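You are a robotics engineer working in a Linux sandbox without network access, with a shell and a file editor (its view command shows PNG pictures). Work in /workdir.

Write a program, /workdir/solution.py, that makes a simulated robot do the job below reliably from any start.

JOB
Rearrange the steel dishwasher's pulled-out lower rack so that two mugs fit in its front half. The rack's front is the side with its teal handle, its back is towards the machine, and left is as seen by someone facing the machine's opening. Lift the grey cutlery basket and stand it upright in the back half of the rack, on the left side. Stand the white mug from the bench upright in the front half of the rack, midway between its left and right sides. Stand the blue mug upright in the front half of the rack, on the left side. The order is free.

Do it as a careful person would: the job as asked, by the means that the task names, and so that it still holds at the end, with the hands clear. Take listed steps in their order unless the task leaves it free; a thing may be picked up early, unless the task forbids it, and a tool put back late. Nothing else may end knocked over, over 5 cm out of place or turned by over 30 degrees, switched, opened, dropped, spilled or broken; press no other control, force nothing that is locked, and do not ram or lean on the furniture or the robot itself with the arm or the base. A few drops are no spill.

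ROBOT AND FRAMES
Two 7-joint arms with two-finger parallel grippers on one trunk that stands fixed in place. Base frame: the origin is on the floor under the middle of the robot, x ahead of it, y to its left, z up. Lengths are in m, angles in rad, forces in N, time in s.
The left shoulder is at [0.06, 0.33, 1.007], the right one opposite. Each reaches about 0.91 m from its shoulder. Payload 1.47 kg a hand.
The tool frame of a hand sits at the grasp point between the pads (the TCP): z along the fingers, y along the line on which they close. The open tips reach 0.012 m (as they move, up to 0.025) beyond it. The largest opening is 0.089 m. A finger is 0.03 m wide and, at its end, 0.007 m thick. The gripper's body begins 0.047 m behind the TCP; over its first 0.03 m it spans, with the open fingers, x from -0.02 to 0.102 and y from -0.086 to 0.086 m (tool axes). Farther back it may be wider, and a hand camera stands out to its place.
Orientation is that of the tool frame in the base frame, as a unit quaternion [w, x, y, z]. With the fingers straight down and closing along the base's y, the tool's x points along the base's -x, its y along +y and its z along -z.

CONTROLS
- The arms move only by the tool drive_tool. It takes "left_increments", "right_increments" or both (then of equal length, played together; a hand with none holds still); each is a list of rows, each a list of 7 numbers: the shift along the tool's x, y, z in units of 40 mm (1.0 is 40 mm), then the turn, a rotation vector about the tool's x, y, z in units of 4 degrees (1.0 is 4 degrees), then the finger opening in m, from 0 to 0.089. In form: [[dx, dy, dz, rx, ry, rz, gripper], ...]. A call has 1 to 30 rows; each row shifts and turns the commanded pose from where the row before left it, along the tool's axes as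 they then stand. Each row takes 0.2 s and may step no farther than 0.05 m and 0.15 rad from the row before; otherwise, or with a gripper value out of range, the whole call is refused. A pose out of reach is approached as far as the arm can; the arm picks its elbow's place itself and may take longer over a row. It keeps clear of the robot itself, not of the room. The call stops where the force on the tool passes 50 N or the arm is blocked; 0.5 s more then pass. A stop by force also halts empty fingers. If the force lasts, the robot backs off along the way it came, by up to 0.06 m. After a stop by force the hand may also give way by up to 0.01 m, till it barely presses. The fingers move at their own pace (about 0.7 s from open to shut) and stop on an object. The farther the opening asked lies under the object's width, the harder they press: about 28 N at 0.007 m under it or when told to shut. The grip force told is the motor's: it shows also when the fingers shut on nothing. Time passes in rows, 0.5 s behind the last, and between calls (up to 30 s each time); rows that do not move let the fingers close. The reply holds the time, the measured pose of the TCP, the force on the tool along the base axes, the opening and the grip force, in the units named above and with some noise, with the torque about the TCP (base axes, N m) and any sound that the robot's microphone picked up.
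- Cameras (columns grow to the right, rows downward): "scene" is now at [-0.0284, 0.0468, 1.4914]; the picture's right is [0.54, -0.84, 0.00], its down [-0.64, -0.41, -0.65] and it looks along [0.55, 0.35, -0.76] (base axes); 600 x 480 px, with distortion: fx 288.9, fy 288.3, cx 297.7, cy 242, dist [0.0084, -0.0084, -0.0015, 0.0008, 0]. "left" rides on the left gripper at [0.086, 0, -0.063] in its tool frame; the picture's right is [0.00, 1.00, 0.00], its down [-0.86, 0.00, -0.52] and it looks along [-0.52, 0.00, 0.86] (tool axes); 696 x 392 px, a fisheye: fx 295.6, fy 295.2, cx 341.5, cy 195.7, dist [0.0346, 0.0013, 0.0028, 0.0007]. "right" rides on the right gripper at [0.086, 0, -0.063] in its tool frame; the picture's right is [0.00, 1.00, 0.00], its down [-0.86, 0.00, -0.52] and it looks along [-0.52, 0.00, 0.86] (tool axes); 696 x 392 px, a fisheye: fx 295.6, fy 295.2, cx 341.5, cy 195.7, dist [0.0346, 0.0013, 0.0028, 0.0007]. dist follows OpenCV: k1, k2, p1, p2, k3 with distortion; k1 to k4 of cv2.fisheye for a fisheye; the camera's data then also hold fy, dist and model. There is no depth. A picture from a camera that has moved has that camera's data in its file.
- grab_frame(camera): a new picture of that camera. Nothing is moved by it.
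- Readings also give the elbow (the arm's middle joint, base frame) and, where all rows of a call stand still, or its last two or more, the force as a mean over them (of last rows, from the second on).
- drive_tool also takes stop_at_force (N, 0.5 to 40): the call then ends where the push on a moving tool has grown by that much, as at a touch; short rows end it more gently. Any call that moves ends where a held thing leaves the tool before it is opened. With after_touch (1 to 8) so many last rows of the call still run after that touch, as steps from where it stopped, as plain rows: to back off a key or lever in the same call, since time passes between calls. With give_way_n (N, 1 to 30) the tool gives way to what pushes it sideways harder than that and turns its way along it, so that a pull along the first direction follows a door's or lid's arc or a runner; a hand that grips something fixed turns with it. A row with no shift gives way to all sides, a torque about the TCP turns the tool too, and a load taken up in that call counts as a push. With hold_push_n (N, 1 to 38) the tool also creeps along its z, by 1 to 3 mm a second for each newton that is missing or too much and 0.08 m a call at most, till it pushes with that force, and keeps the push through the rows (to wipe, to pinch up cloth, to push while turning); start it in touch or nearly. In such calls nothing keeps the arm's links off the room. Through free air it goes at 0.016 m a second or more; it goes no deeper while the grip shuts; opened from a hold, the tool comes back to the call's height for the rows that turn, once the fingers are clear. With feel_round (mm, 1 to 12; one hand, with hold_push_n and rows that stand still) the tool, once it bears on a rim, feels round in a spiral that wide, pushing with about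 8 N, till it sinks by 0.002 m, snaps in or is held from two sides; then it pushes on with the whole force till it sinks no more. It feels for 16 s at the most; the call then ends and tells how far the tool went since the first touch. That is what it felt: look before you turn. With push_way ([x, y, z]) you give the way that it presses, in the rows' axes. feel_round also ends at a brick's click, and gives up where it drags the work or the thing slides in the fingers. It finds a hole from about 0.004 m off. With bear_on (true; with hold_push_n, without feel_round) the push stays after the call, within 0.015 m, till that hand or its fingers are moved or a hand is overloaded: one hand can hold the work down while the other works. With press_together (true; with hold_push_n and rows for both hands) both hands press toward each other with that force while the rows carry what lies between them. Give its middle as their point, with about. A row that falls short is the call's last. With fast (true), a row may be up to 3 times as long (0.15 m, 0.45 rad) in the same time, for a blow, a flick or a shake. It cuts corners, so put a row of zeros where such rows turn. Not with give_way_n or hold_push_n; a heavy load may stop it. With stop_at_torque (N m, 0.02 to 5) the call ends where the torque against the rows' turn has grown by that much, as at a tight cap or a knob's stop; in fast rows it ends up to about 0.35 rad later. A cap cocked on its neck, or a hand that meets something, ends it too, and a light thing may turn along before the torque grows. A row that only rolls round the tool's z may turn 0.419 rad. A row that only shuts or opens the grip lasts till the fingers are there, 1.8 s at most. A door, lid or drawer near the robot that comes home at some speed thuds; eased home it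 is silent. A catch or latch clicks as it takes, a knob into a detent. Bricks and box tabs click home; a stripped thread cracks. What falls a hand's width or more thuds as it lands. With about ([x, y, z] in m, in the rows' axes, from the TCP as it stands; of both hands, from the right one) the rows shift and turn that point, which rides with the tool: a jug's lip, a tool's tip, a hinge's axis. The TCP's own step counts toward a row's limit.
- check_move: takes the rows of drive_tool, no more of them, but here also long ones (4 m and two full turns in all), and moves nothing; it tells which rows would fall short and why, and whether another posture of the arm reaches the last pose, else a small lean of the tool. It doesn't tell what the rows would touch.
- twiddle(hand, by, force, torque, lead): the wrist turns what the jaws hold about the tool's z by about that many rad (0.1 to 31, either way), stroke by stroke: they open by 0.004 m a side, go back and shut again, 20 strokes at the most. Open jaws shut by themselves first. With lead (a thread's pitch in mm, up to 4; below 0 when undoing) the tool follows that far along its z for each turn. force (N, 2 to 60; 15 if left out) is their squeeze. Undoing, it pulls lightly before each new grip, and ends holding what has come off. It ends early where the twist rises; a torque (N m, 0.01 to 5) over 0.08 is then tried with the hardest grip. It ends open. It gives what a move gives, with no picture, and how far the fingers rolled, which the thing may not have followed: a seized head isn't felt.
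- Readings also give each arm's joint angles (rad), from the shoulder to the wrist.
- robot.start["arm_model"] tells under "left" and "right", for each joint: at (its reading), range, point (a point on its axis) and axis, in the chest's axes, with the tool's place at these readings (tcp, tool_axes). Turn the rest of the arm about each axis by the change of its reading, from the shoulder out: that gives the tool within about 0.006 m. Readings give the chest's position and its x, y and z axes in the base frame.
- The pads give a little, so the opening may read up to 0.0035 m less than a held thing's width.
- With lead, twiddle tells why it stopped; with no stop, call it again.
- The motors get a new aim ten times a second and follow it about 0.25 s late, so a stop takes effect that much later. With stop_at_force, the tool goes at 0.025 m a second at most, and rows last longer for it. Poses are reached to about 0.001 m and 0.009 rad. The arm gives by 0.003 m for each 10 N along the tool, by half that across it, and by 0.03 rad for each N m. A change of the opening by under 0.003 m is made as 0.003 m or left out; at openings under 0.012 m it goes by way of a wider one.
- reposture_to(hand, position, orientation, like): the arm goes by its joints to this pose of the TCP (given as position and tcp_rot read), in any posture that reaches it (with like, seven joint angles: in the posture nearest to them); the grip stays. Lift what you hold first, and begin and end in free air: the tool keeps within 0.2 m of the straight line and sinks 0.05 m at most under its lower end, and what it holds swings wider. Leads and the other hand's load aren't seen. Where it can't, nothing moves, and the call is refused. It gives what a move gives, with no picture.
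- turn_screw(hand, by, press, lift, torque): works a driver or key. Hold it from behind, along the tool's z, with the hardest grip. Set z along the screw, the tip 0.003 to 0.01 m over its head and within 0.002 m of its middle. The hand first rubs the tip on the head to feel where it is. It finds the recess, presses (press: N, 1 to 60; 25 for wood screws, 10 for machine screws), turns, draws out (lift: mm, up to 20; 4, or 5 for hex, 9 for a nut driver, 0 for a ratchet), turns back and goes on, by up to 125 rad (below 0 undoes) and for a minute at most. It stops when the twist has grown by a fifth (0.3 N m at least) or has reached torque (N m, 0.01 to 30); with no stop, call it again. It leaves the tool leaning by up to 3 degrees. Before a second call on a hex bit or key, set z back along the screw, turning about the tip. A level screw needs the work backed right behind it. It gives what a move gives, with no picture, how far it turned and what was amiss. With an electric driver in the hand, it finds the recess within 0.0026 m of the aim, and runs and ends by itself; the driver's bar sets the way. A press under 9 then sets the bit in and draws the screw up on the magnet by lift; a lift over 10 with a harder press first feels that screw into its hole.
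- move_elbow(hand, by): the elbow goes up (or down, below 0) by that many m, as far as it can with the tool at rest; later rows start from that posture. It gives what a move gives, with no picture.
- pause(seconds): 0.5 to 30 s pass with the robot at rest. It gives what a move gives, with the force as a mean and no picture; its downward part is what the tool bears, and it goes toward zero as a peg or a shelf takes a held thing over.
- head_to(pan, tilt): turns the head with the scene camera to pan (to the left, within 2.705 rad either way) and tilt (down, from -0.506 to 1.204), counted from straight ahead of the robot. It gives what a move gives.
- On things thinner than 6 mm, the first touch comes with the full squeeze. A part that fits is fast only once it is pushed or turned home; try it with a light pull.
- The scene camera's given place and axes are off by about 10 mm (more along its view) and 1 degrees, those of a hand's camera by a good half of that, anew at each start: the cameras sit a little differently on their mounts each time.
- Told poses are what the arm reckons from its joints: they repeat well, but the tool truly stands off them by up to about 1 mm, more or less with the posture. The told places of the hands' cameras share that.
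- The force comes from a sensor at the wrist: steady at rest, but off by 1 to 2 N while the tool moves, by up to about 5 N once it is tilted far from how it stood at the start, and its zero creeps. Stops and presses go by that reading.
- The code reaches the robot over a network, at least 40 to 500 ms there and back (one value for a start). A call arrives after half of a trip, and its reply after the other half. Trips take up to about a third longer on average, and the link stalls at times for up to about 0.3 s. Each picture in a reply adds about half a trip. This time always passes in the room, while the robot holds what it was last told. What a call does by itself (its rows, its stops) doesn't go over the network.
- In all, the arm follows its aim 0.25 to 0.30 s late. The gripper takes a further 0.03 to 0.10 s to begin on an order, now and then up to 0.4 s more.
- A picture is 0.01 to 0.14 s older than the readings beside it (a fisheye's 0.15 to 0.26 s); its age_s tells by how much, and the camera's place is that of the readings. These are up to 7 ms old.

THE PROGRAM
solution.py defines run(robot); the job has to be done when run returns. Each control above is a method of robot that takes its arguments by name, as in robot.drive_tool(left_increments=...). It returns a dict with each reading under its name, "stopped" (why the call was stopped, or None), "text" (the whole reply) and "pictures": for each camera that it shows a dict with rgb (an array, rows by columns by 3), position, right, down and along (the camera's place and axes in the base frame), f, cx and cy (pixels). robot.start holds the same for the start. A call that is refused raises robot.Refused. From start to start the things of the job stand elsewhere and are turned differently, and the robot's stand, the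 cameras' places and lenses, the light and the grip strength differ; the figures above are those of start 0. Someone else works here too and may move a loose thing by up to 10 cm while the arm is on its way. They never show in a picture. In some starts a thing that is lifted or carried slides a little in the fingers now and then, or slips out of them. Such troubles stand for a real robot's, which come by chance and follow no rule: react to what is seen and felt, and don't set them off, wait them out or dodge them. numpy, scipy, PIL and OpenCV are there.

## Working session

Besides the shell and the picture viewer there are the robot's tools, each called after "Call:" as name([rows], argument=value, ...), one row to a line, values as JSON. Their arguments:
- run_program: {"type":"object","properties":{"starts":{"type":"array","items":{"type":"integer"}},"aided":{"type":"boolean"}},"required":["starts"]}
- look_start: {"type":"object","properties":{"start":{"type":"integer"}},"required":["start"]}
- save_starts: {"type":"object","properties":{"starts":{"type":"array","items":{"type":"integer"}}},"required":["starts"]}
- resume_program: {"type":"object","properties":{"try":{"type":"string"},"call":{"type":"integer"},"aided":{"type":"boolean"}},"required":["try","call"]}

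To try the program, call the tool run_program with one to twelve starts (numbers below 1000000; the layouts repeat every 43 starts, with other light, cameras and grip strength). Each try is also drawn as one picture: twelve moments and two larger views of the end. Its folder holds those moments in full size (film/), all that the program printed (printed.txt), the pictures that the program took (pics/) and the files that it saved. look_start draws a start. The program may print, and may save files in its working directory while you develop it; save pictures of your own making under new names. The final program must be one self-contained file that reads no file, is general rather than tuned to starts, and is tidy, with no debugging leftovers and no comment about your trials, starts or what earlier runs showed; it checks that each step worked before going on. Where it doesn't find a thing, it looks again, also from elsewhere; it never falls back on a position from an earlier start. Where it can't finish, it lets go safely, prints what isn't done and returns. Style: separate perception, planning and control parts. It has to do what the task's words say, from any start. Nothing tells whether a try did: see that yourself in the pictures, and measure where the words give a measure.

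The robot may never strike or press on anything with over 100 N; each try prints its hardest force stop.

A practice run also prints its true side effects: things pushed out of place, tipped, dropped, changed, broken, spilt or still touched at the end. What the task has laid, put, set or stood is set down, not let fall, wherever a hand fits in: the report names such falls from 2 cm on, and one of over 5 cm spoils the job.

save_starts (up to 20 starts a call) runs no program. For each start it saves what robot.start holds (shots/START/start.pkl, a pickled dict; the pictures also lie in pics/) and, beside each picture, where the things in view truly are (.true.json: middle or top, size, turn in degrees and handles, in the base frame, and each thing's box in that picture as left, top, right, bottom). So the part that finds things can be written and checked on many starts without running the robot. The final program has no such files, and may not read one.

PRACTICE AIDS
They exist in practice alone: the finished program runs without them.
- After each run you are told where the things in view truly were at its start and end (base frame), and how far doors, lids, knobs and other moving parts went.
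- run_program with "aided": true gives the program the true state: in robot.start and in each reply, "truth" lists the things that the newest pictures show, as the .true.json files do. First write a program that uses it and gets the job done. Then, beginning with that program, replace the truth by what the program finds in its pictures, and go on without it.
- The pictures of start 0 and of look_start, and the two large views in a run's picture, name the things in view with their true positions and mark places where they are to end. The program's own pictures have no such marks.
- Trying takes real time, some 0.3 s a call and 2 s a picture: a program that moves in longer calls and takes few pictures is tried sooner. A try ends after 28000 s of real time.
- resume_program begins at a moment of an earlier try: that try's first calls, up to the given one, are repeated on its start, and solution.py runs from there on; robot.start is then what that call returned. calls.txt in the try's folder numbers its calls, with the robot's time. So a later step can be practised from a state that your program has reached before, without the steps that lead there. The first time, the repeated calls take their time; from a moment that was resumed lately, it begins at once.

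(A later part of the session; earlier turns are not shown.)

```bash
cd /workdir && sed -n 460,900p solution.py
```

```text
                      for offsets in (np.linspace(-0.016, 0.0, 9), np.linspace(0.008, 0.024, 9)))
    return 2 * np.nan_to_num(mean_seen(np.minimum(within, 0.5)) - mean_seen(np.minimum(beyond, 0.5)))


def spot_rack(view):
    """The rack's rough pose from a picture that shows its teal handle and a part of its floor, or None."""
    grid = plane_grid(0.3, 0.005) + [*view.pose.p[:2], RACK_HEIGHT + RACK_HANDLE.points[0, 2]]
    teal = grid[view.read(view.teal, grid) > 0.5]
    if len(teal) < 30:
        return None
    centre = [*np.median(teal, axis=0)[:2], RACK_HEIGHT]
    yaw, choices = wire_direction(view, centre), []
    for quarter in range(4):
        frame = Pose.upright(centre, yaw + quarter * np.pi / 2) @ Pose([-RACK_END, 0.0, 0.0])
        for bar, guess in sweep(view, RACK_HANDLE, frame, (0.25, 0.25), view.teal, cap=0.8, step=0.003)[:4]:
            wires, pose = sweep(view, RACK_WIRES, guess, (0.024, 0.024), cap=0.15)[0]
            ends = max(handle_match(view, guess @ Pose([0.0, y, 0.0])) for y in (-0.012, 0.0, 0.012))
            choices.append((max(wires, 0.0) * bar * (0.5 + max(ends, 0.0)), pose))
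    score, pose = max(choices, key=lambda choice: choice[0])
    return pose if score > 0.14 else None


def survey_guesses(views, rough):
    """Guesses of the rack's pose, the best first, each with the views shifted so that they show it there.

    A camera that sits off shows the rack shifted, and that shift turns with the hand: the rack lies
    midway between where the first and the third picture, which face opposite ways, show it.
    """
    peaks = [sweep(view, RACK_WIRES, rough, (0.05, 0.05), cap=0.15) for view in views]
    guesses = []
    for (_, one), (_, other) in product(peaks[0], peaks[2]):
        rack, shifted, total = between(one, other, 0.5), [], 0.0
        for view, choices in zip(views, peaks):
            expected = rack.shifted(turn((view.pose.yaw - views[0].pose.yaw) * UP) @ (one.p - rack.p))
            score, seen = max([(0.05, expected)] + [(score, pose) for score, pose in choices
                                                    if distance(pose, expected) < 0.012], key=lambda pair: pair[0])
            shifted.append(view.taken_from(view.pose.shifted(rack.p - seen.p)))
            total += score
        guesses.append((total - 300 * distance(one, rack) ** 2, rack, shifted))
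    return [guess[1:] for guess in sorted(guesses, key=lambda guess: -guess[0])]


def survey_rack(views, rough):
    """Fits the rack and the camera's seat on the hand to pictures taken with the hand turned differently."""
    fits = []
    for depth in (0.0, 0.014, -0.014):
        guesses = survey_guesses([view.taken_from(view.pose @ Pose([0.0, 0.0, depth])) for view in views], rough)
        fits += [align(shifted, RACK_WIRES, guess, LEVEL_FREEDOM, reaches=(0.007, 0.005, 0.003, 0.002),
                       mount_freedom=MOUNT_FREEDOM) for guess, shifted in guesses[:2]]
    return max(fits, key=lambda fit: fit.support - 0.008 * ((fit.mount / MOUNT_FREEDOM) ** 2).sum())


def track_rack(view, rack):
    """The rack's pose now: it rolls along its rails at a light push."""
    rolled = best_of(sweep(view, RACK_WIRES, rack, (0.1, 0.0), cap=0.15))
    stayed, moved = (align([view], RACK_WIRES, guess, (0.005, 0.0, 0.0, 0.0, 0.0, 0.0)) for guess in (rack, rolled))
    fit = moved if moved.support > stayed.support + 0.15 else stayed
    return fit.pose if fit.support > 0.45 and fit.coverage > 0.2 else rack


def bar_plane(view):
    """The plane (normal, offset) through the camera in which the longest teal bar is seen, or None."""
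    grid = plane_grid(0.3, 0.003) + view.pose.p - 0.2 * UP
    rays = unit(grid[view.read(view.teal, grid) > 0.5] - view.pose.p)
    if len(rays) < 100:
        return None
    normals = unit(np.cross(*np.random.default_rng(0).choice(rays, (2, 200))))
    normal = normals[(abs(rays @ normals.T) < 0.05).sum(axis=0).argmax()]
    for _ in range(4):
        normal = np.linalg.svd(rays[abs(rays @ normal) < 0.075], full_matrices=False)[2][2]
    return normal, normal @ view.pose.p


def best_on_teal(views, tops):
    """Of some poses for the top of the basket, the one that puts most of its handle on teal."""
    points = np.array([(top @ BASKET_TOP.inverse())(BASKET_HANDLE_EDGES) for top in tops])
    scores = sum(np.nan_to_num(np.minimum(view.read(view.teal, points), 0.5) - 0.35).sum(axis=1) for view in views)
    return tops[scores.argmax()]


def spot_basket_top(views, rack):
    """The rough pose of the basket's top, level or not, from the line on which two views see it; or None."""
    tops, forward = [], rack.R[:, 0]
    for planes in combinations(filter(None, map(bar_plane, views)), 2):
        normals, offsets = zip(*planes, (forward, forward @ rack.p))
        along = np.cross(*normals[:2])
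        if abs(along @ forward) > 0.05:
            along = unit(along) * np.sign(along @ forward)
            across = unit(np.cross(UP, along))
            bar = Pose(np.linalg.solve(normals, offsets), np.c_[along, across, np.cross(along, across)])
            tops += [bar @ Pose([x, 0.0, 0.0]) for x in np.arange(-0.2, 0.2, 0.004)]
    if not tops:
        return None
    top = best_on_teal(views, tops)
    trials = np.random.default_rng(0).normal(size=(12, 150, 6)) * (0.008, 0.003, 0.006, 0.06, 0.1, 0.03)
    for narrowing, changes in enumerate(trials):
        top = best_on_teal(views, [top, *map(top.nudged, 0.85 ** narrowing * changes)])
    return top


def find_basket(views, rack):
    """The basket's pose with x toward the rack's front, or None: roughly by its handle, then by its lids."""
    top = spot_basket_top([view.without(rack(RACK_HANDLE_SKIN)) for view in views], rack)
    if top is None:
        return None
    rough = top @ BASKET_TOP.inverse()
    lids = [view.without(rough(BASKET_HANDLE_SKIN)) for view in views]
    fit = align(lids, BASKET_BARS, rough, (0.004, 0.004, 0.004, 0.05, 0.05, 0.05), top, (0.006, 0.004, 0.003, 0.002))
    agrees = (abs(top.inverse()(fit.pose(BASKET_TOP.p))) < [0.011, 0.007, 0.013]).all()
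    return fit.pose if agrees and fit.support > 0.6 and fit.coverage > 0.25 else None


def track_held(view, lines, pose, tool, freedom, swings):
    """The fit of a held thing, or None. It may have slid down or swung between the pads, but hardly sideways."""
    def likelihood(fit):
        sideways = (fit.pose.inverse()(tool.p) - pose.inverse()(tool.p))[:2]
        return fit.support - 25 * np.linalg.norm(sideways)

    guesses = [pose.shifted(-slide * UP) for slide in 0.008 * np.arange(5)]
    guesses += [tool.nudged([0, 0, 0, 0, swing, 0]) @ tool.inverse() @ pose.shifted(-0.004 * UP) for swing in swings]
    fits = [align([view], lines, guess, freedom, pivot=tool, reaches=(0.006, 0.004, 0.002)) for guess in guesses]
    fit = max(fits, key=likelihood)
    return fit if fit.support > 0.55 and fit.coverage > 0.2 else None


def track_basket(view, basket, tool):
    fit = track_held(view, BASKET_BARS, basket, tool, (0.01, 0.001, 0.01, 0.02, 0.15, 0.02), swings=(-0.12, 0.12))
    return basket if fit is None else fit.pose


def track_mug(view, mug, tool):
    """The pinch holds a mug's wall true, so only a slide along the fingers is taken from the picture."""
    fit = track_held(view, MUG_RIM, mug, tool, (0.0, 0.002, 0.01, 0.0, 0.0, 0.0), swings=())
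    return mug if fit is None else mug.shifted((fit.pose.p - mug.p) @ tool.R[:, 2] * tool.R[:, 2])


def blueness(view, mug):
    """How blue the side of a mug is that faces the camera, its rim's edge included."""
    wall = mug(MUG_BODY_SKIN)
    outward = unit((wall - mug.p) * [1, 1, 0])
    facing = (unit(view.pose.p - wall) * outward).sum(axis=1) > 0.15
    return mean_seen(view.read(view.blue, wall[facing]), 8) if facing.sum() > 8 else np.nan


def find_rims(view, frame, half):
    """Fits of the upright mugs that stand on the frame's plane within `half` of its origin."""
    fits = []
    for score, guess in sweep(view, MUG_RIM, frame, half)[:6]:
        if score > 0.15 and all(distance(guess, fit.pose) > 1.5 * MUG_RADIUS for fit in fits):
            fit = align([view], MUG_RIM, guess, (0.005, 0.005, 0.0, 0.0, 0.0, 0.0))
            if score > 0.35 * fit.coverage and fit.support > 0.5 and fit.coverage > 0.5:
                fits.append(fit)
    return fits


HANDLE_CONTRAST = {"white": 0.17, "blue": 0.12}


def turn_to_handle(view, mug, colour):
    """From a picture taken above a mug: its pose with x toward its handle, and whether one of this colour shows."""
    bearings = np.radians(np.arange(0.0, 360.0, 2.0))
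    poses = [Pose.upright(mug.p, bearing) for bearing in bearings]
    layer = view.blue if colour == "blue" else view.white
    middle, left, right = (view.read(layer, np.array([pose(MUG_HANDLE_TOP + [0, y, 0]) for pose in poses]))
                           for y in (0.0, 0.012, -0.012))
    contrast = np.nan_to_num(np.clip(middle - np.maximum(left, right), -0.2, 0.5)).mean(axis=1)
    contrast = gaussian_filter1d(contrast, 1.5, mode="wrap")
    return poses[contrast.argmax()], contrast.max() > HANDLE_CONTRAST[colour]


def find_neighbours(view, mug):
    """Points on the mugs and glasses that stand close to this mug, which is masked out of the view."""
    known, clouds = [mug], []
    for _, guess in sweep(view, GLASS_RIM, mug, (0.17, 0.17), cap=0.2)[:8]:
        fit = align([view], GLASS_RIM, guess, (0.005, 0.005, 0.0, 0.0, 0.0, 0.0))
        is_new = all(distance(fit.pose, pose) > 1.8 * MUG_RADIUS for pose in known)
        if is_new and fit.support > 0.6 and fit.coverage > 0.3:
            handles = [turn_to_handle(view, fit.pose, colour) for colour in HANDLE_CONTRAST]
            known.append(fit.pose)
            clouds += [fit.pose(MUG_BODY_SKIN), *(pose(MUG_HANDLE_SKIN) for pose, shows in handles if shows)]
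    return clouds


def clutter_gauge(view, frame):
    """A function that tells what share of some points in the frame is seen over anything but bare bench."""
    smooth = cv2.GaussianBlur(view.shade, (0, 0), 0.8)
    busy = ((np.hypot(*np.gradient(smooth)) > 0.035) | (view.colourful > 0.35)) * view.open
    busy = cv2.dilate(busy, np.ones((7, 7)))
    return lambda points: np.nan_to_num(view.read(busy, frame(points))).mean()


# ======================================================================================
# Planning
# ======================================================================================

# Heights above the rack's floor: of the empty tool, and of the foot of what it carries.
TRAVEL_Z = 0.27
MUG_CARRY_Z = 0.185
MUG_ARRIVAL_Z = 0.15
BASKET_CARRY_Z = 0.088
HOVER = 0.07
CLEAR_OF_MACHINE_X = 0.02
# Two slots across the basket's underside have to take a pair of tine rows.
BASKET_GOAL = Pose([np.mean(TINE_ROWS_X[:2]), -0.151, 0.0])
# The floor between the tine rows is too open for a mug; in front of the last row its wires lie close.
MUG_GOALS = {"white": np.array([0.196, 0.0, 0.0]), "blue": np.array([0.197, -0.155, 0.0])}
PINCH_DEPTH = 0.02
PINCH_OPENING = 0.034
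RELEASE_OPENING = 0.024
MAX_ROLL = np.radians(146)
USUAL_JOINTS = np.array([0.0, 0.0, 0.0, 1.6, 0.0, 1.55, 0.0])
PARKING_POINT = np.array([0.33, -0.42, 1.15])
REST_POINT = np.array([0.52, 0.45, 1.15])
ELBOW_SWING = 0.8
FINGER_ROOM = 0.005


def bearing_from_shoulder(point):
    return np.arctan2(point[1] - SHOULDER[1], point[0] - SHOULDER[0])


def wrist_roll(tool):
    """About how far the wrist's last joint is turned from its middle."""
    return wrap(tool.yaw - bearing_from_shoulder(tool.p) - 0.15)


def stretch(tool):
    """The distance from the shoulder to the wrist's middle."""
    axis = tool.R[:, 2]
    offset = tool.p - WRIST_BEHIND_TOOL * axis - SHOULDER
    return np.linalg.norm(offset - WRIST_OFFSET * unit(offset - (offset @ axis) * axis))


def in_reach(tool):
    return ARM_REACH[0] < stretch(tool) < ARM_REACH[1] and abs(wrist_roll(tool)) < MAX_ROLL


def eased(tool):
    """The pose with its fingers tipped away from the shoulder by as much as it takes to reach it."""
    axis = np.cross(unit((tool.p - SHOULDER) * [1, 1, 0]), UP)
    poses = [Pose(tool.p, turn(angle * axis) @ tool.R) for angle in np.arange(0.0, 0.6, 0.02)]
    return next((pose for pose in poses if stretch(pose) < ARM_REACH[1]), poses[-1])


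def drawn_in(tool):
    """The pose shifted toward the shoulder by as much as it takes to reach it."""
    poses = [tool.shifted(by * unit((SHOULDER - tool.p) * [1, 1, 0])) for by in np.arange(0.0, 0.2, 0.005)]
    return next((pose for pose in poses if stretch(pose) < ARM_REACH[1] + 0.01), poses[-1])


class ArmModel:
    """Works out postures of the left arm in which its elbow keeps off the machine."""

    def __init__(self, start):
        model, chest = start["arm_model"]["left"], np.array(start["chest position"])
        self.angles, self.limits = np.array(model["at"]), np.array(model["range"])
        self.points, self.axes = model["point"] + chest, unit(np.array(model["axis"]))
        self.tool = Pose(model["tcp"] + chest, Rotation.from_matrix(np.transpose(model["tool_axes"])).as_matrix())

    def tool_at(self, angles):
        moved = Pose()
        for point, R in zip(self.points, turn(self.axes * (angles - self.angles)[:, None])):
            moved = moved @ Pose(point - R @ point, R)
        return moved @ self.tool

    def posture(self, goal):
        """The joint angles that put the tool at the goal; the farther left, the more the elbow swings right."""
        bearing = bearing_from_shoulder(goal.p)

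        def misses(angles):
            error = goal.inverse() @ self.tool_at(angles)
            swing = np.clip(bearing, 0.0, ELBOW_SWING) * np.sin(2 * np.arctan(angles[1] / 0.3))
            return np.r_[5 * error.p, turn_vector(error.R), 0.05 * (angles[2] + swing)]

        guess = USUAL_JOINTS + [-bearing, 0, 0, 0, 0, 0, wrist_roll(goal)]
        low, high = (self.limits + [0.05, -0.05]).T
        return least_squares(misses, np.clip(guess, low, high), bounds=(low, high), xtol=1e-4).x

    def stations(self, start, goal, halvings=4):
        """Poses and postures on the straight way, so close that the tool hardly leaves it between them."""
        joints = self.posture(goal)
        if halvings == 0 or abs(joints - self.posture(start))[:6].max() < 0.36:
            return [(goal, joints)]
        middle = between(start, goal, 0.5)
        return self.stations(start, middle, halvings - 1) + self.stations(middle, goal, halvings - 1)


LOOKOUTS = [eased(Pose.fingers_down(point, np.radians(yaw), lean)) for point, yaw, lean in (
    ((0.52, 0.55, 1.2), 0, 0.3), ((0.45, 0.65, 1.2), 30, 0.35),
    ((0.47, 0.6, 1.2), 75, 0.35), ((0.55, 0.4, 1.2), 20, 0.3))]

# Places for the camera, in the rack's frame, above even a basket that has slipped and rests on the tines.
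BASKET_LOOKS = [(x, y, 0.46) for x, y in ((0.03, 0.02), (0.03, -0.08), (0.03, -0.18), (0.0, -0.13), (0.1, -0.03))]
# A search is a place to look from and the level regions (centre, half size) to scan, in the rack's frame.
# A mug that has slipped may stand in the rack or on the door under it.
ON_BENCH = [(Pose([0.25, -0.5, BENCH_Z]), (0.3, 0.34))]
IN_RACK = [(Pose([0.11, 0.0, z]), (0.12, 0.23)) for z in (0.0, DOOR_Z)]
MUG_SEARCHES = ([(place, ON_BENCH) for place in ((0.28, -0.54), (0.28, -0.42), (0.3, -0.7), (0.18, -0.5))]
                + [(place, IN_RACK) for place in ((0.16, -0.15), (0.16, 0.0))])


def survey_poses(rack):
    """Views of the rack's floor with the hand turned three ways; the last one is above the basket."""
    return [eased(rack @ Pose.fingers_down(point, np.radians(yaw), lean)) for point, yaw, lean in (
        ((0.11, -0.16, 0.31), 0, 0.0), ((0.12, -0.15, 0.31), 90, 0.0),
        ((0.12, -0.15, 0.31), 180, 0.35), ((0.15, -0.04, 0.31), 180, 0.4))]


def view_from_above(point, rack, start):
    """A tool pose that holds the camera at this point, looking down, and is easy to reach from the start."""
    choices = []
    for yaw in np.radians(np.arange(0, 360, 10)):
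        tool = Pose.fingers_down(point, yaw, 0.4)
        tool = tool.shifted(-tool.R @ CAMERA_IN_TOOL)
        wrist = tool([0, 0, -WRIST_BEHIND_TOOL])
        strain = (max(0.0, stretch(tool) - 0.58) + max(0.0, 0.42 - np.linalg.norm((wrist - SHOULDER)[:2]))
                  + max(0.0, CLEAR_OF_MACHINE_X - rack.inverse()(wrist)[0]))
        if abs(wrist_roll(tool)) < MAX_ROLL - 0.2:
            choices.append((-100 * strain - abs(wrist_roll(tool) - wrist_roll(start)), tool))
    return eased(best_of(choices))


def basket_grip(basket, rack):
    """The tool on the basket's handle, in the basket's frame. It leans so that the wrist keeps off the machine."""
    lean = 0.17 + np.clip(-basket.R[:, 2] @ rack.R[:, 0], 0.0, 0.4)
    return basket.inverse() @ eased(basket @ Pose.fingers_down((0.0, 0.0, 0.2), np.pi, lean))


def basket_route(basket):
    """The basket's poses up and along the tine rows until it is free; and on, level, to the left and back."""
    sideways = np.clip(BASKET_GOAL.p[1] - basket.p[1], -0.09, 0.09)
    rise = BASKET_CARRY_Z - basket(BASKET_BODY_SKIN)[:, 2].min()
    lift = [basket.shifted([0.0, 0.1 * sideways, 0.012]), basket.shifted([0.0, sideways, rise])]
    corner = Pose([min(basket.p[0], 0.07), BASKET_GOAL.p[1] + 0.015, BASKET_CARRY_Z + 0.01])
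    return lift, [corner, BASKET_GOAL.shifted(BASKET_CARRY_Z * UP)]


def mug_lift(tool, mug):
    """Tool poses that take the mug up above the things on the bench and the rack's side."""
    top = RACK_HEIGHT + MUG_CARRY_Z - mug.p[2]
    return [drawn_in(tool.shifted(height * UP)) for height in (min(0.06, top), top)]


def mug_route(goal):
    """The mug's poses in over the rack's side, and on behind its handle."""
    return [Pose([0.16, -0.2, MUG_CARRY_Z], goal.R), Pose([0.16, goal.p[1], MUG_ARRIVAL_Z], goal.R)]


def room_for(boxes, pose, obstacles):
    """The least gap between boxes that come straight down to this pose and the obstacle points."""
    near = obstacles[np.linalg.norm((obstacles - pose.p)[:, :2], axis=1) < 0.16]
    lowered = np.vstack([near - drop * UP for drop in np.arange(0.0, 0.2, 0.04)])
    return gap_to_boxes(pose.inverse()(lowered), boxes)


def wall_pinch(bearing, side):
    """The tool on a mug's wall, one finger inside and one outside, in the mug's frame."""
    place = Pose.upright((0, 0, 0), bearing)([MUG_PINCH_RADIUS, 0.0, MUG_HEIGHT - PINCH_DEPTH])
    return Pose.fingers_down(place, bearing + side * np.pi / 2)


@dataclass
class MugPlan:
    grip: Pose    # the tool in the mug's frame
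    goal: Pose    # the mug in the rack's frame
    score: float


def merit(room):
    """The first centimetre of room counts most."""
    return min(room, 0.02) + 3 * min(room, 0.012)


class MugPlanner:
    """Chooses where to pinch a mug's wall and which way the mug is to face. It works in the rack's frame.

    `standing` holds points on the things round about, and pinches near the poses in `refused` are left out.
    `clutter` tells for some points what share of them is not seen over bare bench.
    """

    PINCHES = [wall_pinch(bearing, side) for bearing, side in product(np.radians(np.arange(70, 291, 10)), (-1, 1))]
    FINGERS = box_skin((-0.02, -0.035, -0.01), (0.02, 0.035, 0.02), 0.007)

    def __init__(self, colour, rack, standing, refused, clutter):
        self.rack, self.refused, self.clutter = rack, refused, clutter
        self.obstacles = np.vstack([RACK_SKIN, *standing])
        self.placings = list(self._placings(colour))

    def _placings(self, colour):
        """For each pinch, the best way to stand the mug at its goal, with the handle away from the other mug."""
        place = MUG_GOALS[colour]
        away = unit(2 * place - sum(MUG_GOALS.values()))
        goals = [Pose.upright(place, yaw) for yaw in np.radians(np.arange(0, 360, 10))]
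        handle_rooms = [room_for([MUG_HANDLE_BOX], goal, self.obstacles) for goal in goals]
        for grip in self.PINCHES:
            plans = []
            for goal, handle_room in zip(goals, handle_rooms):
                above = goal.shifted([-0.015, 0.0, MUG_ARRIVAL_Z + 0.02])
                if handle_room > FINGER_ROOM and all(in_reach(self.rack @ pose @ grip) for pose in (goal, above)):
                    hand_room = room_for(hand_boxes(RELEASE_OPENING), goal @ grip, self.obstacles)
                    if hand_room > FINGER_ROOM:
                        liking = 0.008 * goal.R[:, 0] @ away - 0.1 * abs(grip.p[1])
                        plans.append(MugPlan(grip, goal, merit(handle_room) + merit(hand_room) + liking))
            if plans:
                yield max(plans, key=lambda plan: plan.score)

    def _room(self, mug, grip):
        tool = mug @ grip
        if not in_reach(self.rack @ tool) or any(distance(self.rack @ tool, pose) < 0.025 for pose in self.refused):
            return -1.0
        return room_for(hand_boxes(PINCH_OPENING), tool, self.obstacles)

    def direct(self, mug, least_room=FINGER_ROOM):
        """The best plan that takes the mug to its goal in one grip, or None."""
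        rooms = [(self._room(mug, plan.grip), plan) for plan in self.placings]
        choices = [(plan.score + merit(room) + 0.5 * min(stretch(self.rack @ mug @ plan.grip), 0.2)
                    - 0.04 * self.clutter((mug @ plan.grip)(self.FINGERS)), plan)
                   for room, plan in rooms if room > least_room]
        return best_of(choices) if choices else None

    def _mug_room(self, mug):
        """The gaps round a mug's wall and round its handle."""
        beside = self.obstacles[self.obstacles[:, 2] < mug.p[2] + MUG_HEIGHT + 0.02]
        wall_room = np.linalg.norm((beside - mug.p)[:, :2], axis=1).min() - MUG_RADIUS
        return np.array([wall_room, room_for([MUG_HANDLE_BOX], mug, self.obstacles)])

    def _short_moves(self, mug):
        """Ways of shifting and turning a mug a little, the shortest and clearest first."""
        moves = []
        for x, y, yaw in product(0.02 * np.arange(-2, 4), 0.02 * np.arange(-3, 3), np.pi / 6 * np.arange(-4, 5)):
            way = [Pose.upright(mug.p + share * np.array([x, y, 0.0]), mug.yaw + share * yaw)
                   for share in (0.25, 0.5, 0.75, 1.0)]
            clutter = self.clutter(np.vstack([pose(MUG_SKIN) for pose in way]))
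            moves.append((clutter + np.hypot(x, y) + 0.02 * abs(yaw), way))
        return sorted(moves, key=lambda move: move[0])

    def aside(self, mug):
        """A short move on the bench after which there is a direct plan, or None."""
        grips = [grip for grip in self.PINCHES if self._room(mug, grip) > FINGER_ROOM]
        needed = np.minimum(self._mug_room(mug), 2 * FINGER_ROOM) - 0.001
        for cost, way in self._short_moves(mug) if grips else ():
```

```bash
cd /workdir && sed -n 900,1343p solution.py
```

```text
        for cost, way in self._short_moves(mug) if grips else ():
            if all((self._mug_room(pose) > needed).all() for pose in way) and self.direct(way[-1], 3 * FINGER_ROOM):
                rooms = [min(self._room(pose, grip) for pose in [mug, *way]) for grip in grips]
                if max(rooms) > FINGER_ROOM:
                    return MugPlan(grips[np.argmax(rooms)], way[-1], -cost)
        return None


# ======================================================================================
# Control
# ======================================================================================

class Hand:
    """One arm with its gripper."""

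    ROW_SHIFT, ROW_TURN = 0.04, np.radians(4.0)
    MAX_ROWS, MAX_TURN = 30, 0.135

    def __init__(self, robot, side):
        self.robot, self.side = robot, side
        self.reading = robot.start
        self.order = FULL_OPENING
        self.trail = []    # the poses and postures that it has left by `reposture`

    @property
    def pose(self):
        w, x, y, z = self.reading[self.side + "_tcp_rot"]
        return Pose(self.reading[self.side + "_position"], Rotation.from_quat([x, y, z, w]).as_matrix())

    @property
    def opening(self):
        return self.reading[self.side + "_gripper_width"]

    @property
    def joints(self):
        return np.array(self.reading[self.side + "_joint angles"])

    def look(self, mount=np.zeros(6)):
        """A picture is a little older than its camera's told place, so the arm settles first."""
        self._call(self.robot.pause, seconds=0.7)
        picture = self.robot.grab_frame(camera=self.side)["pictures"][self.side]
        return hand_view(picture, self.pose, self.opening, mount)

    def move(self, *path, step=0.04):
        """Goes through free air and comes to rest at the last pose."""
        goal = path[-1]
        self._drive(self._rows(path, step) + self._still(2))
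        if distance(self.pose, goal) > 0.003:
            self._drive(self._rows([goal], step) + self._still(2))
        if distance(self.pose, goal) > 0.012:
            raise Trouble("the arm fell short")

    def feel(self, *path, force=5.0):
        """Goes slowly along the path and tells whether a touch stopped it."""
        return self._drive(self._rows(path, 0.01) + self._still(1), stop_at_force=force)

    def swing_elbow(self, joints):
        """Brings the arm step by step into this posture while the tool keeps its pose."""
        pose, start = self.pose, self.joints
        for like in np.linspace(start, joints, int(abs(joints - start).max() / 0.4 + 1.5))[1:]:
            self.reposture(pose, like)

    def roll_wrist(self, angle):
        """Turns the last joint alone to this angle."""
        change = angle - self.joints[6]
        if abs(change) > 0.2:
            self.reposture(self.pose.nudged([0, 0, 0, 0, 0, -change]), np.r_[self.joints[:6], angle])

    def set_opening(self, opening):
        self.order = opening
        self._drive(self._still(1))

    def reposture(self, pose, like):
        self.trail.append((self.pose, self.joints))
        x, y, z, w = Rotation.from_matrix(pose.R).as_quat().tolist()
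        self._call(self.robot.reposture_to, hand=self.side, position=pose.p.tolist(),
                   orientation=[w, x, y, z], like=like.tolist())

    def retrace(self):
        """Goes back along the trail to where it began."""
        for pose, joints in self.trail[::-1]:
            self.reposture(pose, joints)
        self.trail = []

    def _still(self, count):
        return [[0.0] * 6 + [self.order]] * count

    def _rows(self, path, step):
        poses = [self.pose, *in_steps(self.pose, path, step, self.MAX_TURN)]
        changes = [before.inverse() @ after for before, after in zip(poses, poses[1:])]
        return [[*(change.p / self.ROW_SHIFT).tolist(), *(turn_vector(change.R) / self.ROW_TURN).tolist(), self.order]
                for change in changes]

    def _drive(self, rows, **options):
        parts = (rows[first:first + self.MAX_ROWS] for first in range(0, len(rows), self.MAX_ROWS))
        return any(self._call(self.robot.drive_tool, **{self.side + "_increments": part}, **options) for part in parts)

    def _call(self, control, **arguments):
        """Returns True at the touch asked for; any other stop is a trouble."""
        try:
            self.reading = control(**arguments)
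        except self.robot.Refused as refusal:
            raise Trouble(f"a move was refused: {refusal}") from refusal
        stopped = self.reading["stopped"]
        if stopped and "as much as was asked" not in stopped:
            raise Trouble(stopped)
        return bool(stopped)


# ======================================================================================
# The job
# ======================================================================================

@dataclass
class Kind:
    """How a kind of thing is seen and held."""
    lines: Lines
    skin: np.ndarray
    track: Callable
    approach_opening: float
    release_opening: float
    held_widths: tuple

    def fills(self, opening):
        return self.held_widths[0] < opening < self.held_widths[1]


BASKET = Kind(BASKET_BARS, np.vstack([BASKET_BODY_SKIN, BASKET_HANDLE_SKIN]), track_basket,
              approach_opening=0.06, release_opening=0.06, held_widths=(0.013, 0.025))
MUG = Kind(MUG_RIM, MUG_SKIN, track_mug,
           approach_opening=PINCH_OPENING, release_opening=RELEASE_OPENING, held_widths=(0.003, 0.012))
STEPS = {"basket": "the cutlery basket does not stand at the back left of the rack",
         "white": "the white mug does not stand at the front middle of the rack",
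         "blue": "the blue mug does not stand at the front left of the rack"}
TRIES = 6


class Job:
    def __init__(self, robot):
        self.robot = robot
        self.hand = Hand(robot, "left")
        self.arm = ArmModel(robot.start)
        self.mount = np.zeros(6)
        self.rack = None
        self.tries = dict.fromkeys(STEPS, 0)
        self.standing = {}    # what is known to stand at its goal, with its pose in the rack's frame
        self.refused = []     # pinches at which the fingers met something
        self.held = None      # the kind of thing in the fingers
        self.grip = None      # the tool in the held thing's frame
        self.origin = None    # where the held thing stood

    # ---- moving about

    def look(self):
        return self.hand.look(self.mount)

    def go(self, *path):
        """Goes straight through free air from posture to posture, which keeps the elbow where it belongs."""
        self.hand.swing_elbow(self.arm.posture(self.hand.pose))
        for goal in path:
            for pose, joints in self.arm.stations(self.hand.pose, goal):
                self.hand.reposture(pose, joints)

    def roll_and_go(self, *path):
        self.hand.roll_wrist(self.arm.posture(path[0])[6])
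        self.go(*path)

    def way_up(self):
        """Straight up to a free height, then out from under the machine's top."""
        way = [self.hand.pose, self.hand.pose.shifted(max(0.0, RACK_HEIGHT + TRAVEL_Z - self.hand.pose.p[2]) * UP)]
        if self.rack is not None:
            inside = CLEAR_OF_MACHINE_X - self.rack.inverse()(self.hand.pose.p)[0]
            way.append(way[-1].shifted(max(0.0, inside) * self.rack.R[:, 0]))
        return [eased(pose) for before, pose in zip(way, way[1:]) if distance(before, pose) > 0.005]

    def rise(self):
        self.go(*self.way_up())

    def withdraw(self, height):
        """Exactly straight up from among the things."""
        self.hand.move(eased(self.hand.pose.shifted(height * UP)), step=0.025)

    def rest(self):
        """Takes the empty hand up and clear of everything."""
        rest = Pose.fingers_down(REST_POINT, bearing_from_shoulder(REST_POINT) + wrist_roll(self.hand.pose))
        self.hand.move(*self.way_up(), rest)

    def travel(self, goal):
        """Takes the empty hand over everything to a pose."""
        start, path = self.hand.pose, [goal]
        if np.linalg.norm((goal.p - start.p)[:2]) > 0.08 or min(start.p[2], goal.p[2]) < RACK_HEIGHT + 0.2:
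            self.rise()
            if goal.p[2] < RACK_HEIGHT + TRAVEL_Z - 0.005:
                path.insert(0, eased(goal.shifted((RACK_HEIGHT + TRAVEL_Z - goal.p[2]) * UP)))
        self.roll_and_go(*path)

    def look_down_from(self, point):
        self.travel(view_from_above(point, self.rack, self.hand.pose))
        return self.look()

    # ---- the rack

    def survey(self, rough):
        views = []
        for pose in survey_poses(rough):
            self.travel(pose)
            views.append(self.look())
        return survey_rack(views, rough)

    def find_rack(self):
        """Spots the rack from high up, then measures it from close by."""
        other_hand = Hand(self.robot, "right")
        other_hand.move(Pose(PARKING_POINT, other_hand.pose.R))
        self.rest()
        for lookout in LOOKOUTS:
            self.rack = None
            self.roll_and_go(lookout)
            self.rack = spot_rack(self.look())
            if self.rack is not None:
                fit = self.survey(self.rack)
                if fit.support > 0.35 and distance(fit.pose, self.rack) < 0.05:
                    self.rack, self.mount = fit.pose, fit.mount
                    return
                self.rest()
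        raise Trouble("the rack was not found")

    def in_rack(self):
        """Points on the things that stand at their goals, in the rack's frame."""
        return [pose((BASKET if name == "basket" else MUG).skin) for name, pose in self.standing.items()]

    # ---- taking and putting

    def confirm(self, kind, pose):
        fit = align([self.look()], kind.lines, pose, (0.005, 0.005, 0.002, 0.0, 0.0, 0.03 * (kind is BASKET)))
        seen = Pose([*fit.pose.p[:2], pose.p[2]], fit.pose.R)
        if fit.support < 0.5 or distance(seen, pose) > 0.007:
            raise Trouble("it is no longer where it was seen")
        return seen

    def take(self, kind, pose, grip):
        """Comes down on a thing and grips it, looking before each step whether it is still there."""
        self.hand.set_opening(kind.approach_opening)
        self.travel(eased((pose @ grip).shifted(HOVER * UP)))
        pose = self.confirm(kind, pose)
        try:
            if self.hand.feel((pose @ grip).shifted(0.7 * HOVER * UP), pose @ grip):
                self.refused.append(pose @ grip)
                raise Trouble("the fingers met something on their way down")
            pose = self.confirm(kind, pose)
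            self.hand.set_opening(0.0)
            if not kind.fills(self.hand.opening):
                raise Trouble("the fingers did not close on it")
        except Trouble:
            self.hand.set_opening(kind.approach_opening)
            self.withdraw(HOVER)
            raise
        self.held, self.origin = kind, pose
        self.grip = grip if kind is MUG else pose.inverse() @ self.hand.pose
        self.hand.trail = []

    def held_pose(self):
        return self.hand.pose @ self.grip.inverse()

    def still_holding(self):
        return self.held is not None and self.held.fills(self.hand.opening)

    def review_hold(self):
        """Sees anew how the thing sits in the fingers; returns the view of what lies round it."""
        view = self.look()
        if not self.still_holding():
            raise Trouble("it slipped out of the fingers")
        self.grip = self.held.track(view, self.held_pose(), self.hand.pose).inverse() @ self.hand.pose
        return view.without(self.held_pose()(self.held.skin))

    def tool_for(self, pose, shift=(0.0, 0.0, 0.0)):
        """The tool's pose that brings the held thing to this pose in the rack's frame."""
        return self.rack @ pose.shifted(shift) @ self.grip

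    def carry(self, route):
        """Carries the held thing through these poses in the rack's frame, making up for what it has slid."""
        for pose in route:
            self.review_hold()
            self.go(drawn_in(self.tool_for(pose)))

    def let_go(self):
        kind, self.held = self.held, None
        self.hand.set_opening(kind.release_opening)
        self.withdraw(HOVER)

    def lower(self, goal, height):
        """Lowers the held thing from this height above the goal (in the rack's frame) and lets go once it stands."""
        for forward in (0.0, -0.004, 0.004):
            self.rack = track_rack(self.review_hold(), self.rack)
            touched = self.hand.feel(*(self.tool_for(goal, [forward, 0.0, z]) for z in (height, -0.012)))
            self.rack = track_rack(self.review_hold(), self.rack)
            pose = self.rack.inverse() @ self.held_pose()
            if touched and pose.tilt < 0.08 and (abs(pose.p - goal.p) < [0.008, 0.012, 0.015]).all():
                self.let_go()
                return
            self.withdraw(max(0.0, goal.p[2] + height - pose.p[2]))
        raise Trouble("it would not stand at its place")

    def take_back(self):
        """Stands the held thing where it came from."""
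        if self.hand.trail:
            self.withdraw(max(0.0, self.hand.trail[-1][0].p[2] - self.hand.pose.p[2]))
            self.hand.retrace()
        self.lower(self.rack.inverse() @ self.origin, BASKET_CARRY_Z if self.held is BASKET else HOVER)

    def free_hand(self):
        """After a trouble: sets down what is still held, where it came from if that can be done."""
        try:
            if self.still_holding():
                self.take_back()
        except Trouble as trouble:
            print(f"taking it back: {trouble}")
            if self.still_holding():
                self.hand.feel(self.hand.pose.shifted(-0.3 * UP))
        if self.held:
            self.let_go()

    # ---- the basket

    def locate_basket(self):
        views = []
        for place in BASKET_LOOKS:
            views.append(self.look_down_from(self.rack(place)))
            basket = find_basket(views, self.rack) if len(views) > 2 else None
            if basket is not None:
                return basket
        raise Trouble("it was not found")

    def move_basket(self):
        basket = self.locate_basket()
        grip = basket_grip(basket, self.rack)
        self.travel(eased((basket @ grip).shifted(0.12 * UP)))
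        self.take(BASKET, basket, grip)
        lift, carry = basket_route(self.rack.inverse() @ self.held_pose())
        self.hand.move(*map(self.tool_for, lift), step=0.02)
        self.carry(carry)
        self.lower(BASKET_GOAL, 0.082)

    def check_basket(self):
        basket = self.rack.inverse() @ self.locate_basket()
        return basket if basket.tilt < 0.1 and (abs(basket.p - BASKET_GOAL.p) < [0.03, 0.04, 0.015]).all() else None

    # ---- the mugs

    def inspect_mug(self, colour, rough):
        """Looks from straight above; returns the mug's pose (None if it is gone) and whether it has this colour."""
        view = self.look_down_from([*rough.p[:2], max(rough.p[2] + 0.39, RACK_HEIGHT + 0.27)])
        rims = find_rims(view, rough, (0.02, 0.02))
        return turn_to_handle(view, rims[0].pose, colour) if rims else (None, False)

    def locate_mug(self, colour):
        for place, regions in MUG_SEARCHES:
            view = self.look_down_from(self.rack([*place, 0.37]))
            for rim in (rim for centre, half in regions for rim in find_rims(view, self.rack @ centre, half)):
                blue = blueness(view, rim.pose)
                if np.isnan(blue) or (blue > 0.35) == (colour == "blue"):
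                    mug, has_colour = self.inspect_mug(colour, rim.pose)
                    if has_colour:
                        return mug
        raise Trouble("it was not found")

    def shift_mug(self, mug, plan):
        """Moves a mug a little on the bench, to where the fingers have room for the right pinch."""
        if plan is None:
            raise Trouble("there is no room for the fingers")
        self.take(MUG, mug, plan.grip)
        self.hand.move(self.hand.pose.shifted(0.015 * UP), self.tool_for(plan.goal, 0.015 * UP), step=0.015)
        self.lower(plan.goal, 0.012)

    def move_mug(self, colour):
        mug = self.locate_mug(colour)
        view = self.look().without(mug(MUG_BODY_SKIN), mug(MUG_HANDLE_SKIN))
        neighbours = [self.rack.inverse()(cloud) for cloud in find_neighbours(view, mug)]
        clutter = clutter_gauge(view, self.rack)
        planner = MugPlanner(colour, self.rack, self.in_rack() + neighbours, self.refused, clutter)
        plan = planner.direct(self.rack.inverse() @ mug)
        if plan is None:
            self.shift_mug(mug, planner.aside(self.rack.inverse() @ mug))
            return
        self.take(MUG, mug, plan.grip)
        self.withdraw(HOVER)
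        self.go(*mug_lift(self.hand.pose, self.held_pose()))
        route = mug_route(plan.goal)
        self.hand.roll_wrist(self.arm.posture(self.tool_for(route[0]))[6])
        self.carry(route)
        self.rack = track_rack(self.review_hold(), self.rack)
        self.hand.move(self.tool_for(plan.goal, [-0.008, 0.0, 0.1]), step=0.03)
        self.lower(plan.goal, 0.085)

    def check_mug(self, colour):
        mug, _ = self.inspect_mug(colour, self.rack @ Pose(MUG_GOALS[colour]))
        return None if mug is None else self.rack.inverse() @ mug

    # ---- all of it

    def move(self, name):
        self.move_basket() if name == "basket" else self.move_mug(name)

    def check(self, name):
        self.standing.pop(name, None)
        pose = self.check_basket() if name == "basket" else self.check_mug(name)
        if pose is not None:
            self.standing[name] = pose

    def attempt(self, name):
        """One try at a step and a look at what came of it; after a trouble the hand is freed."""
        for part in (self.move, self.check):
            try:
                part(name)
            except Trouble as trouble:
                print(f"{name}: {trouble}")
                self.free_hand()

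    def next_step(self):
        """The basket comes first, since it stands where the mugs are to go; the mugs take turns of two tries."""
        waiting = [name for name in STEPS if name not in self.standing]
        ready = [name for name in (["basket"] if "basket" in waiting else waiting) if self.tries[name] < TRIES]
        return min(ready, key=lambda name: self.tries[name] // 2, default=None)

    def do(self):
        self.find_rack()
        for name in iter(self.next_step, None):
            self.tries[name] += 1
            self.attempt(name)
            if len(self.standing) == len(STEPS):
                for other in STEPS:
                    if other != name:
                        self.check(other)


def run(robot):
    job = Job(robot)
    for part in (job.do, job.free_hand, job.rest):
        try:
            part()
        except Trouble as trouble:
            print(f"stopped: {trouble}")
    for name, complaint in STEPS.items():
        if name not in job.standing:
            print(f"Not done: {complaint}.")
```

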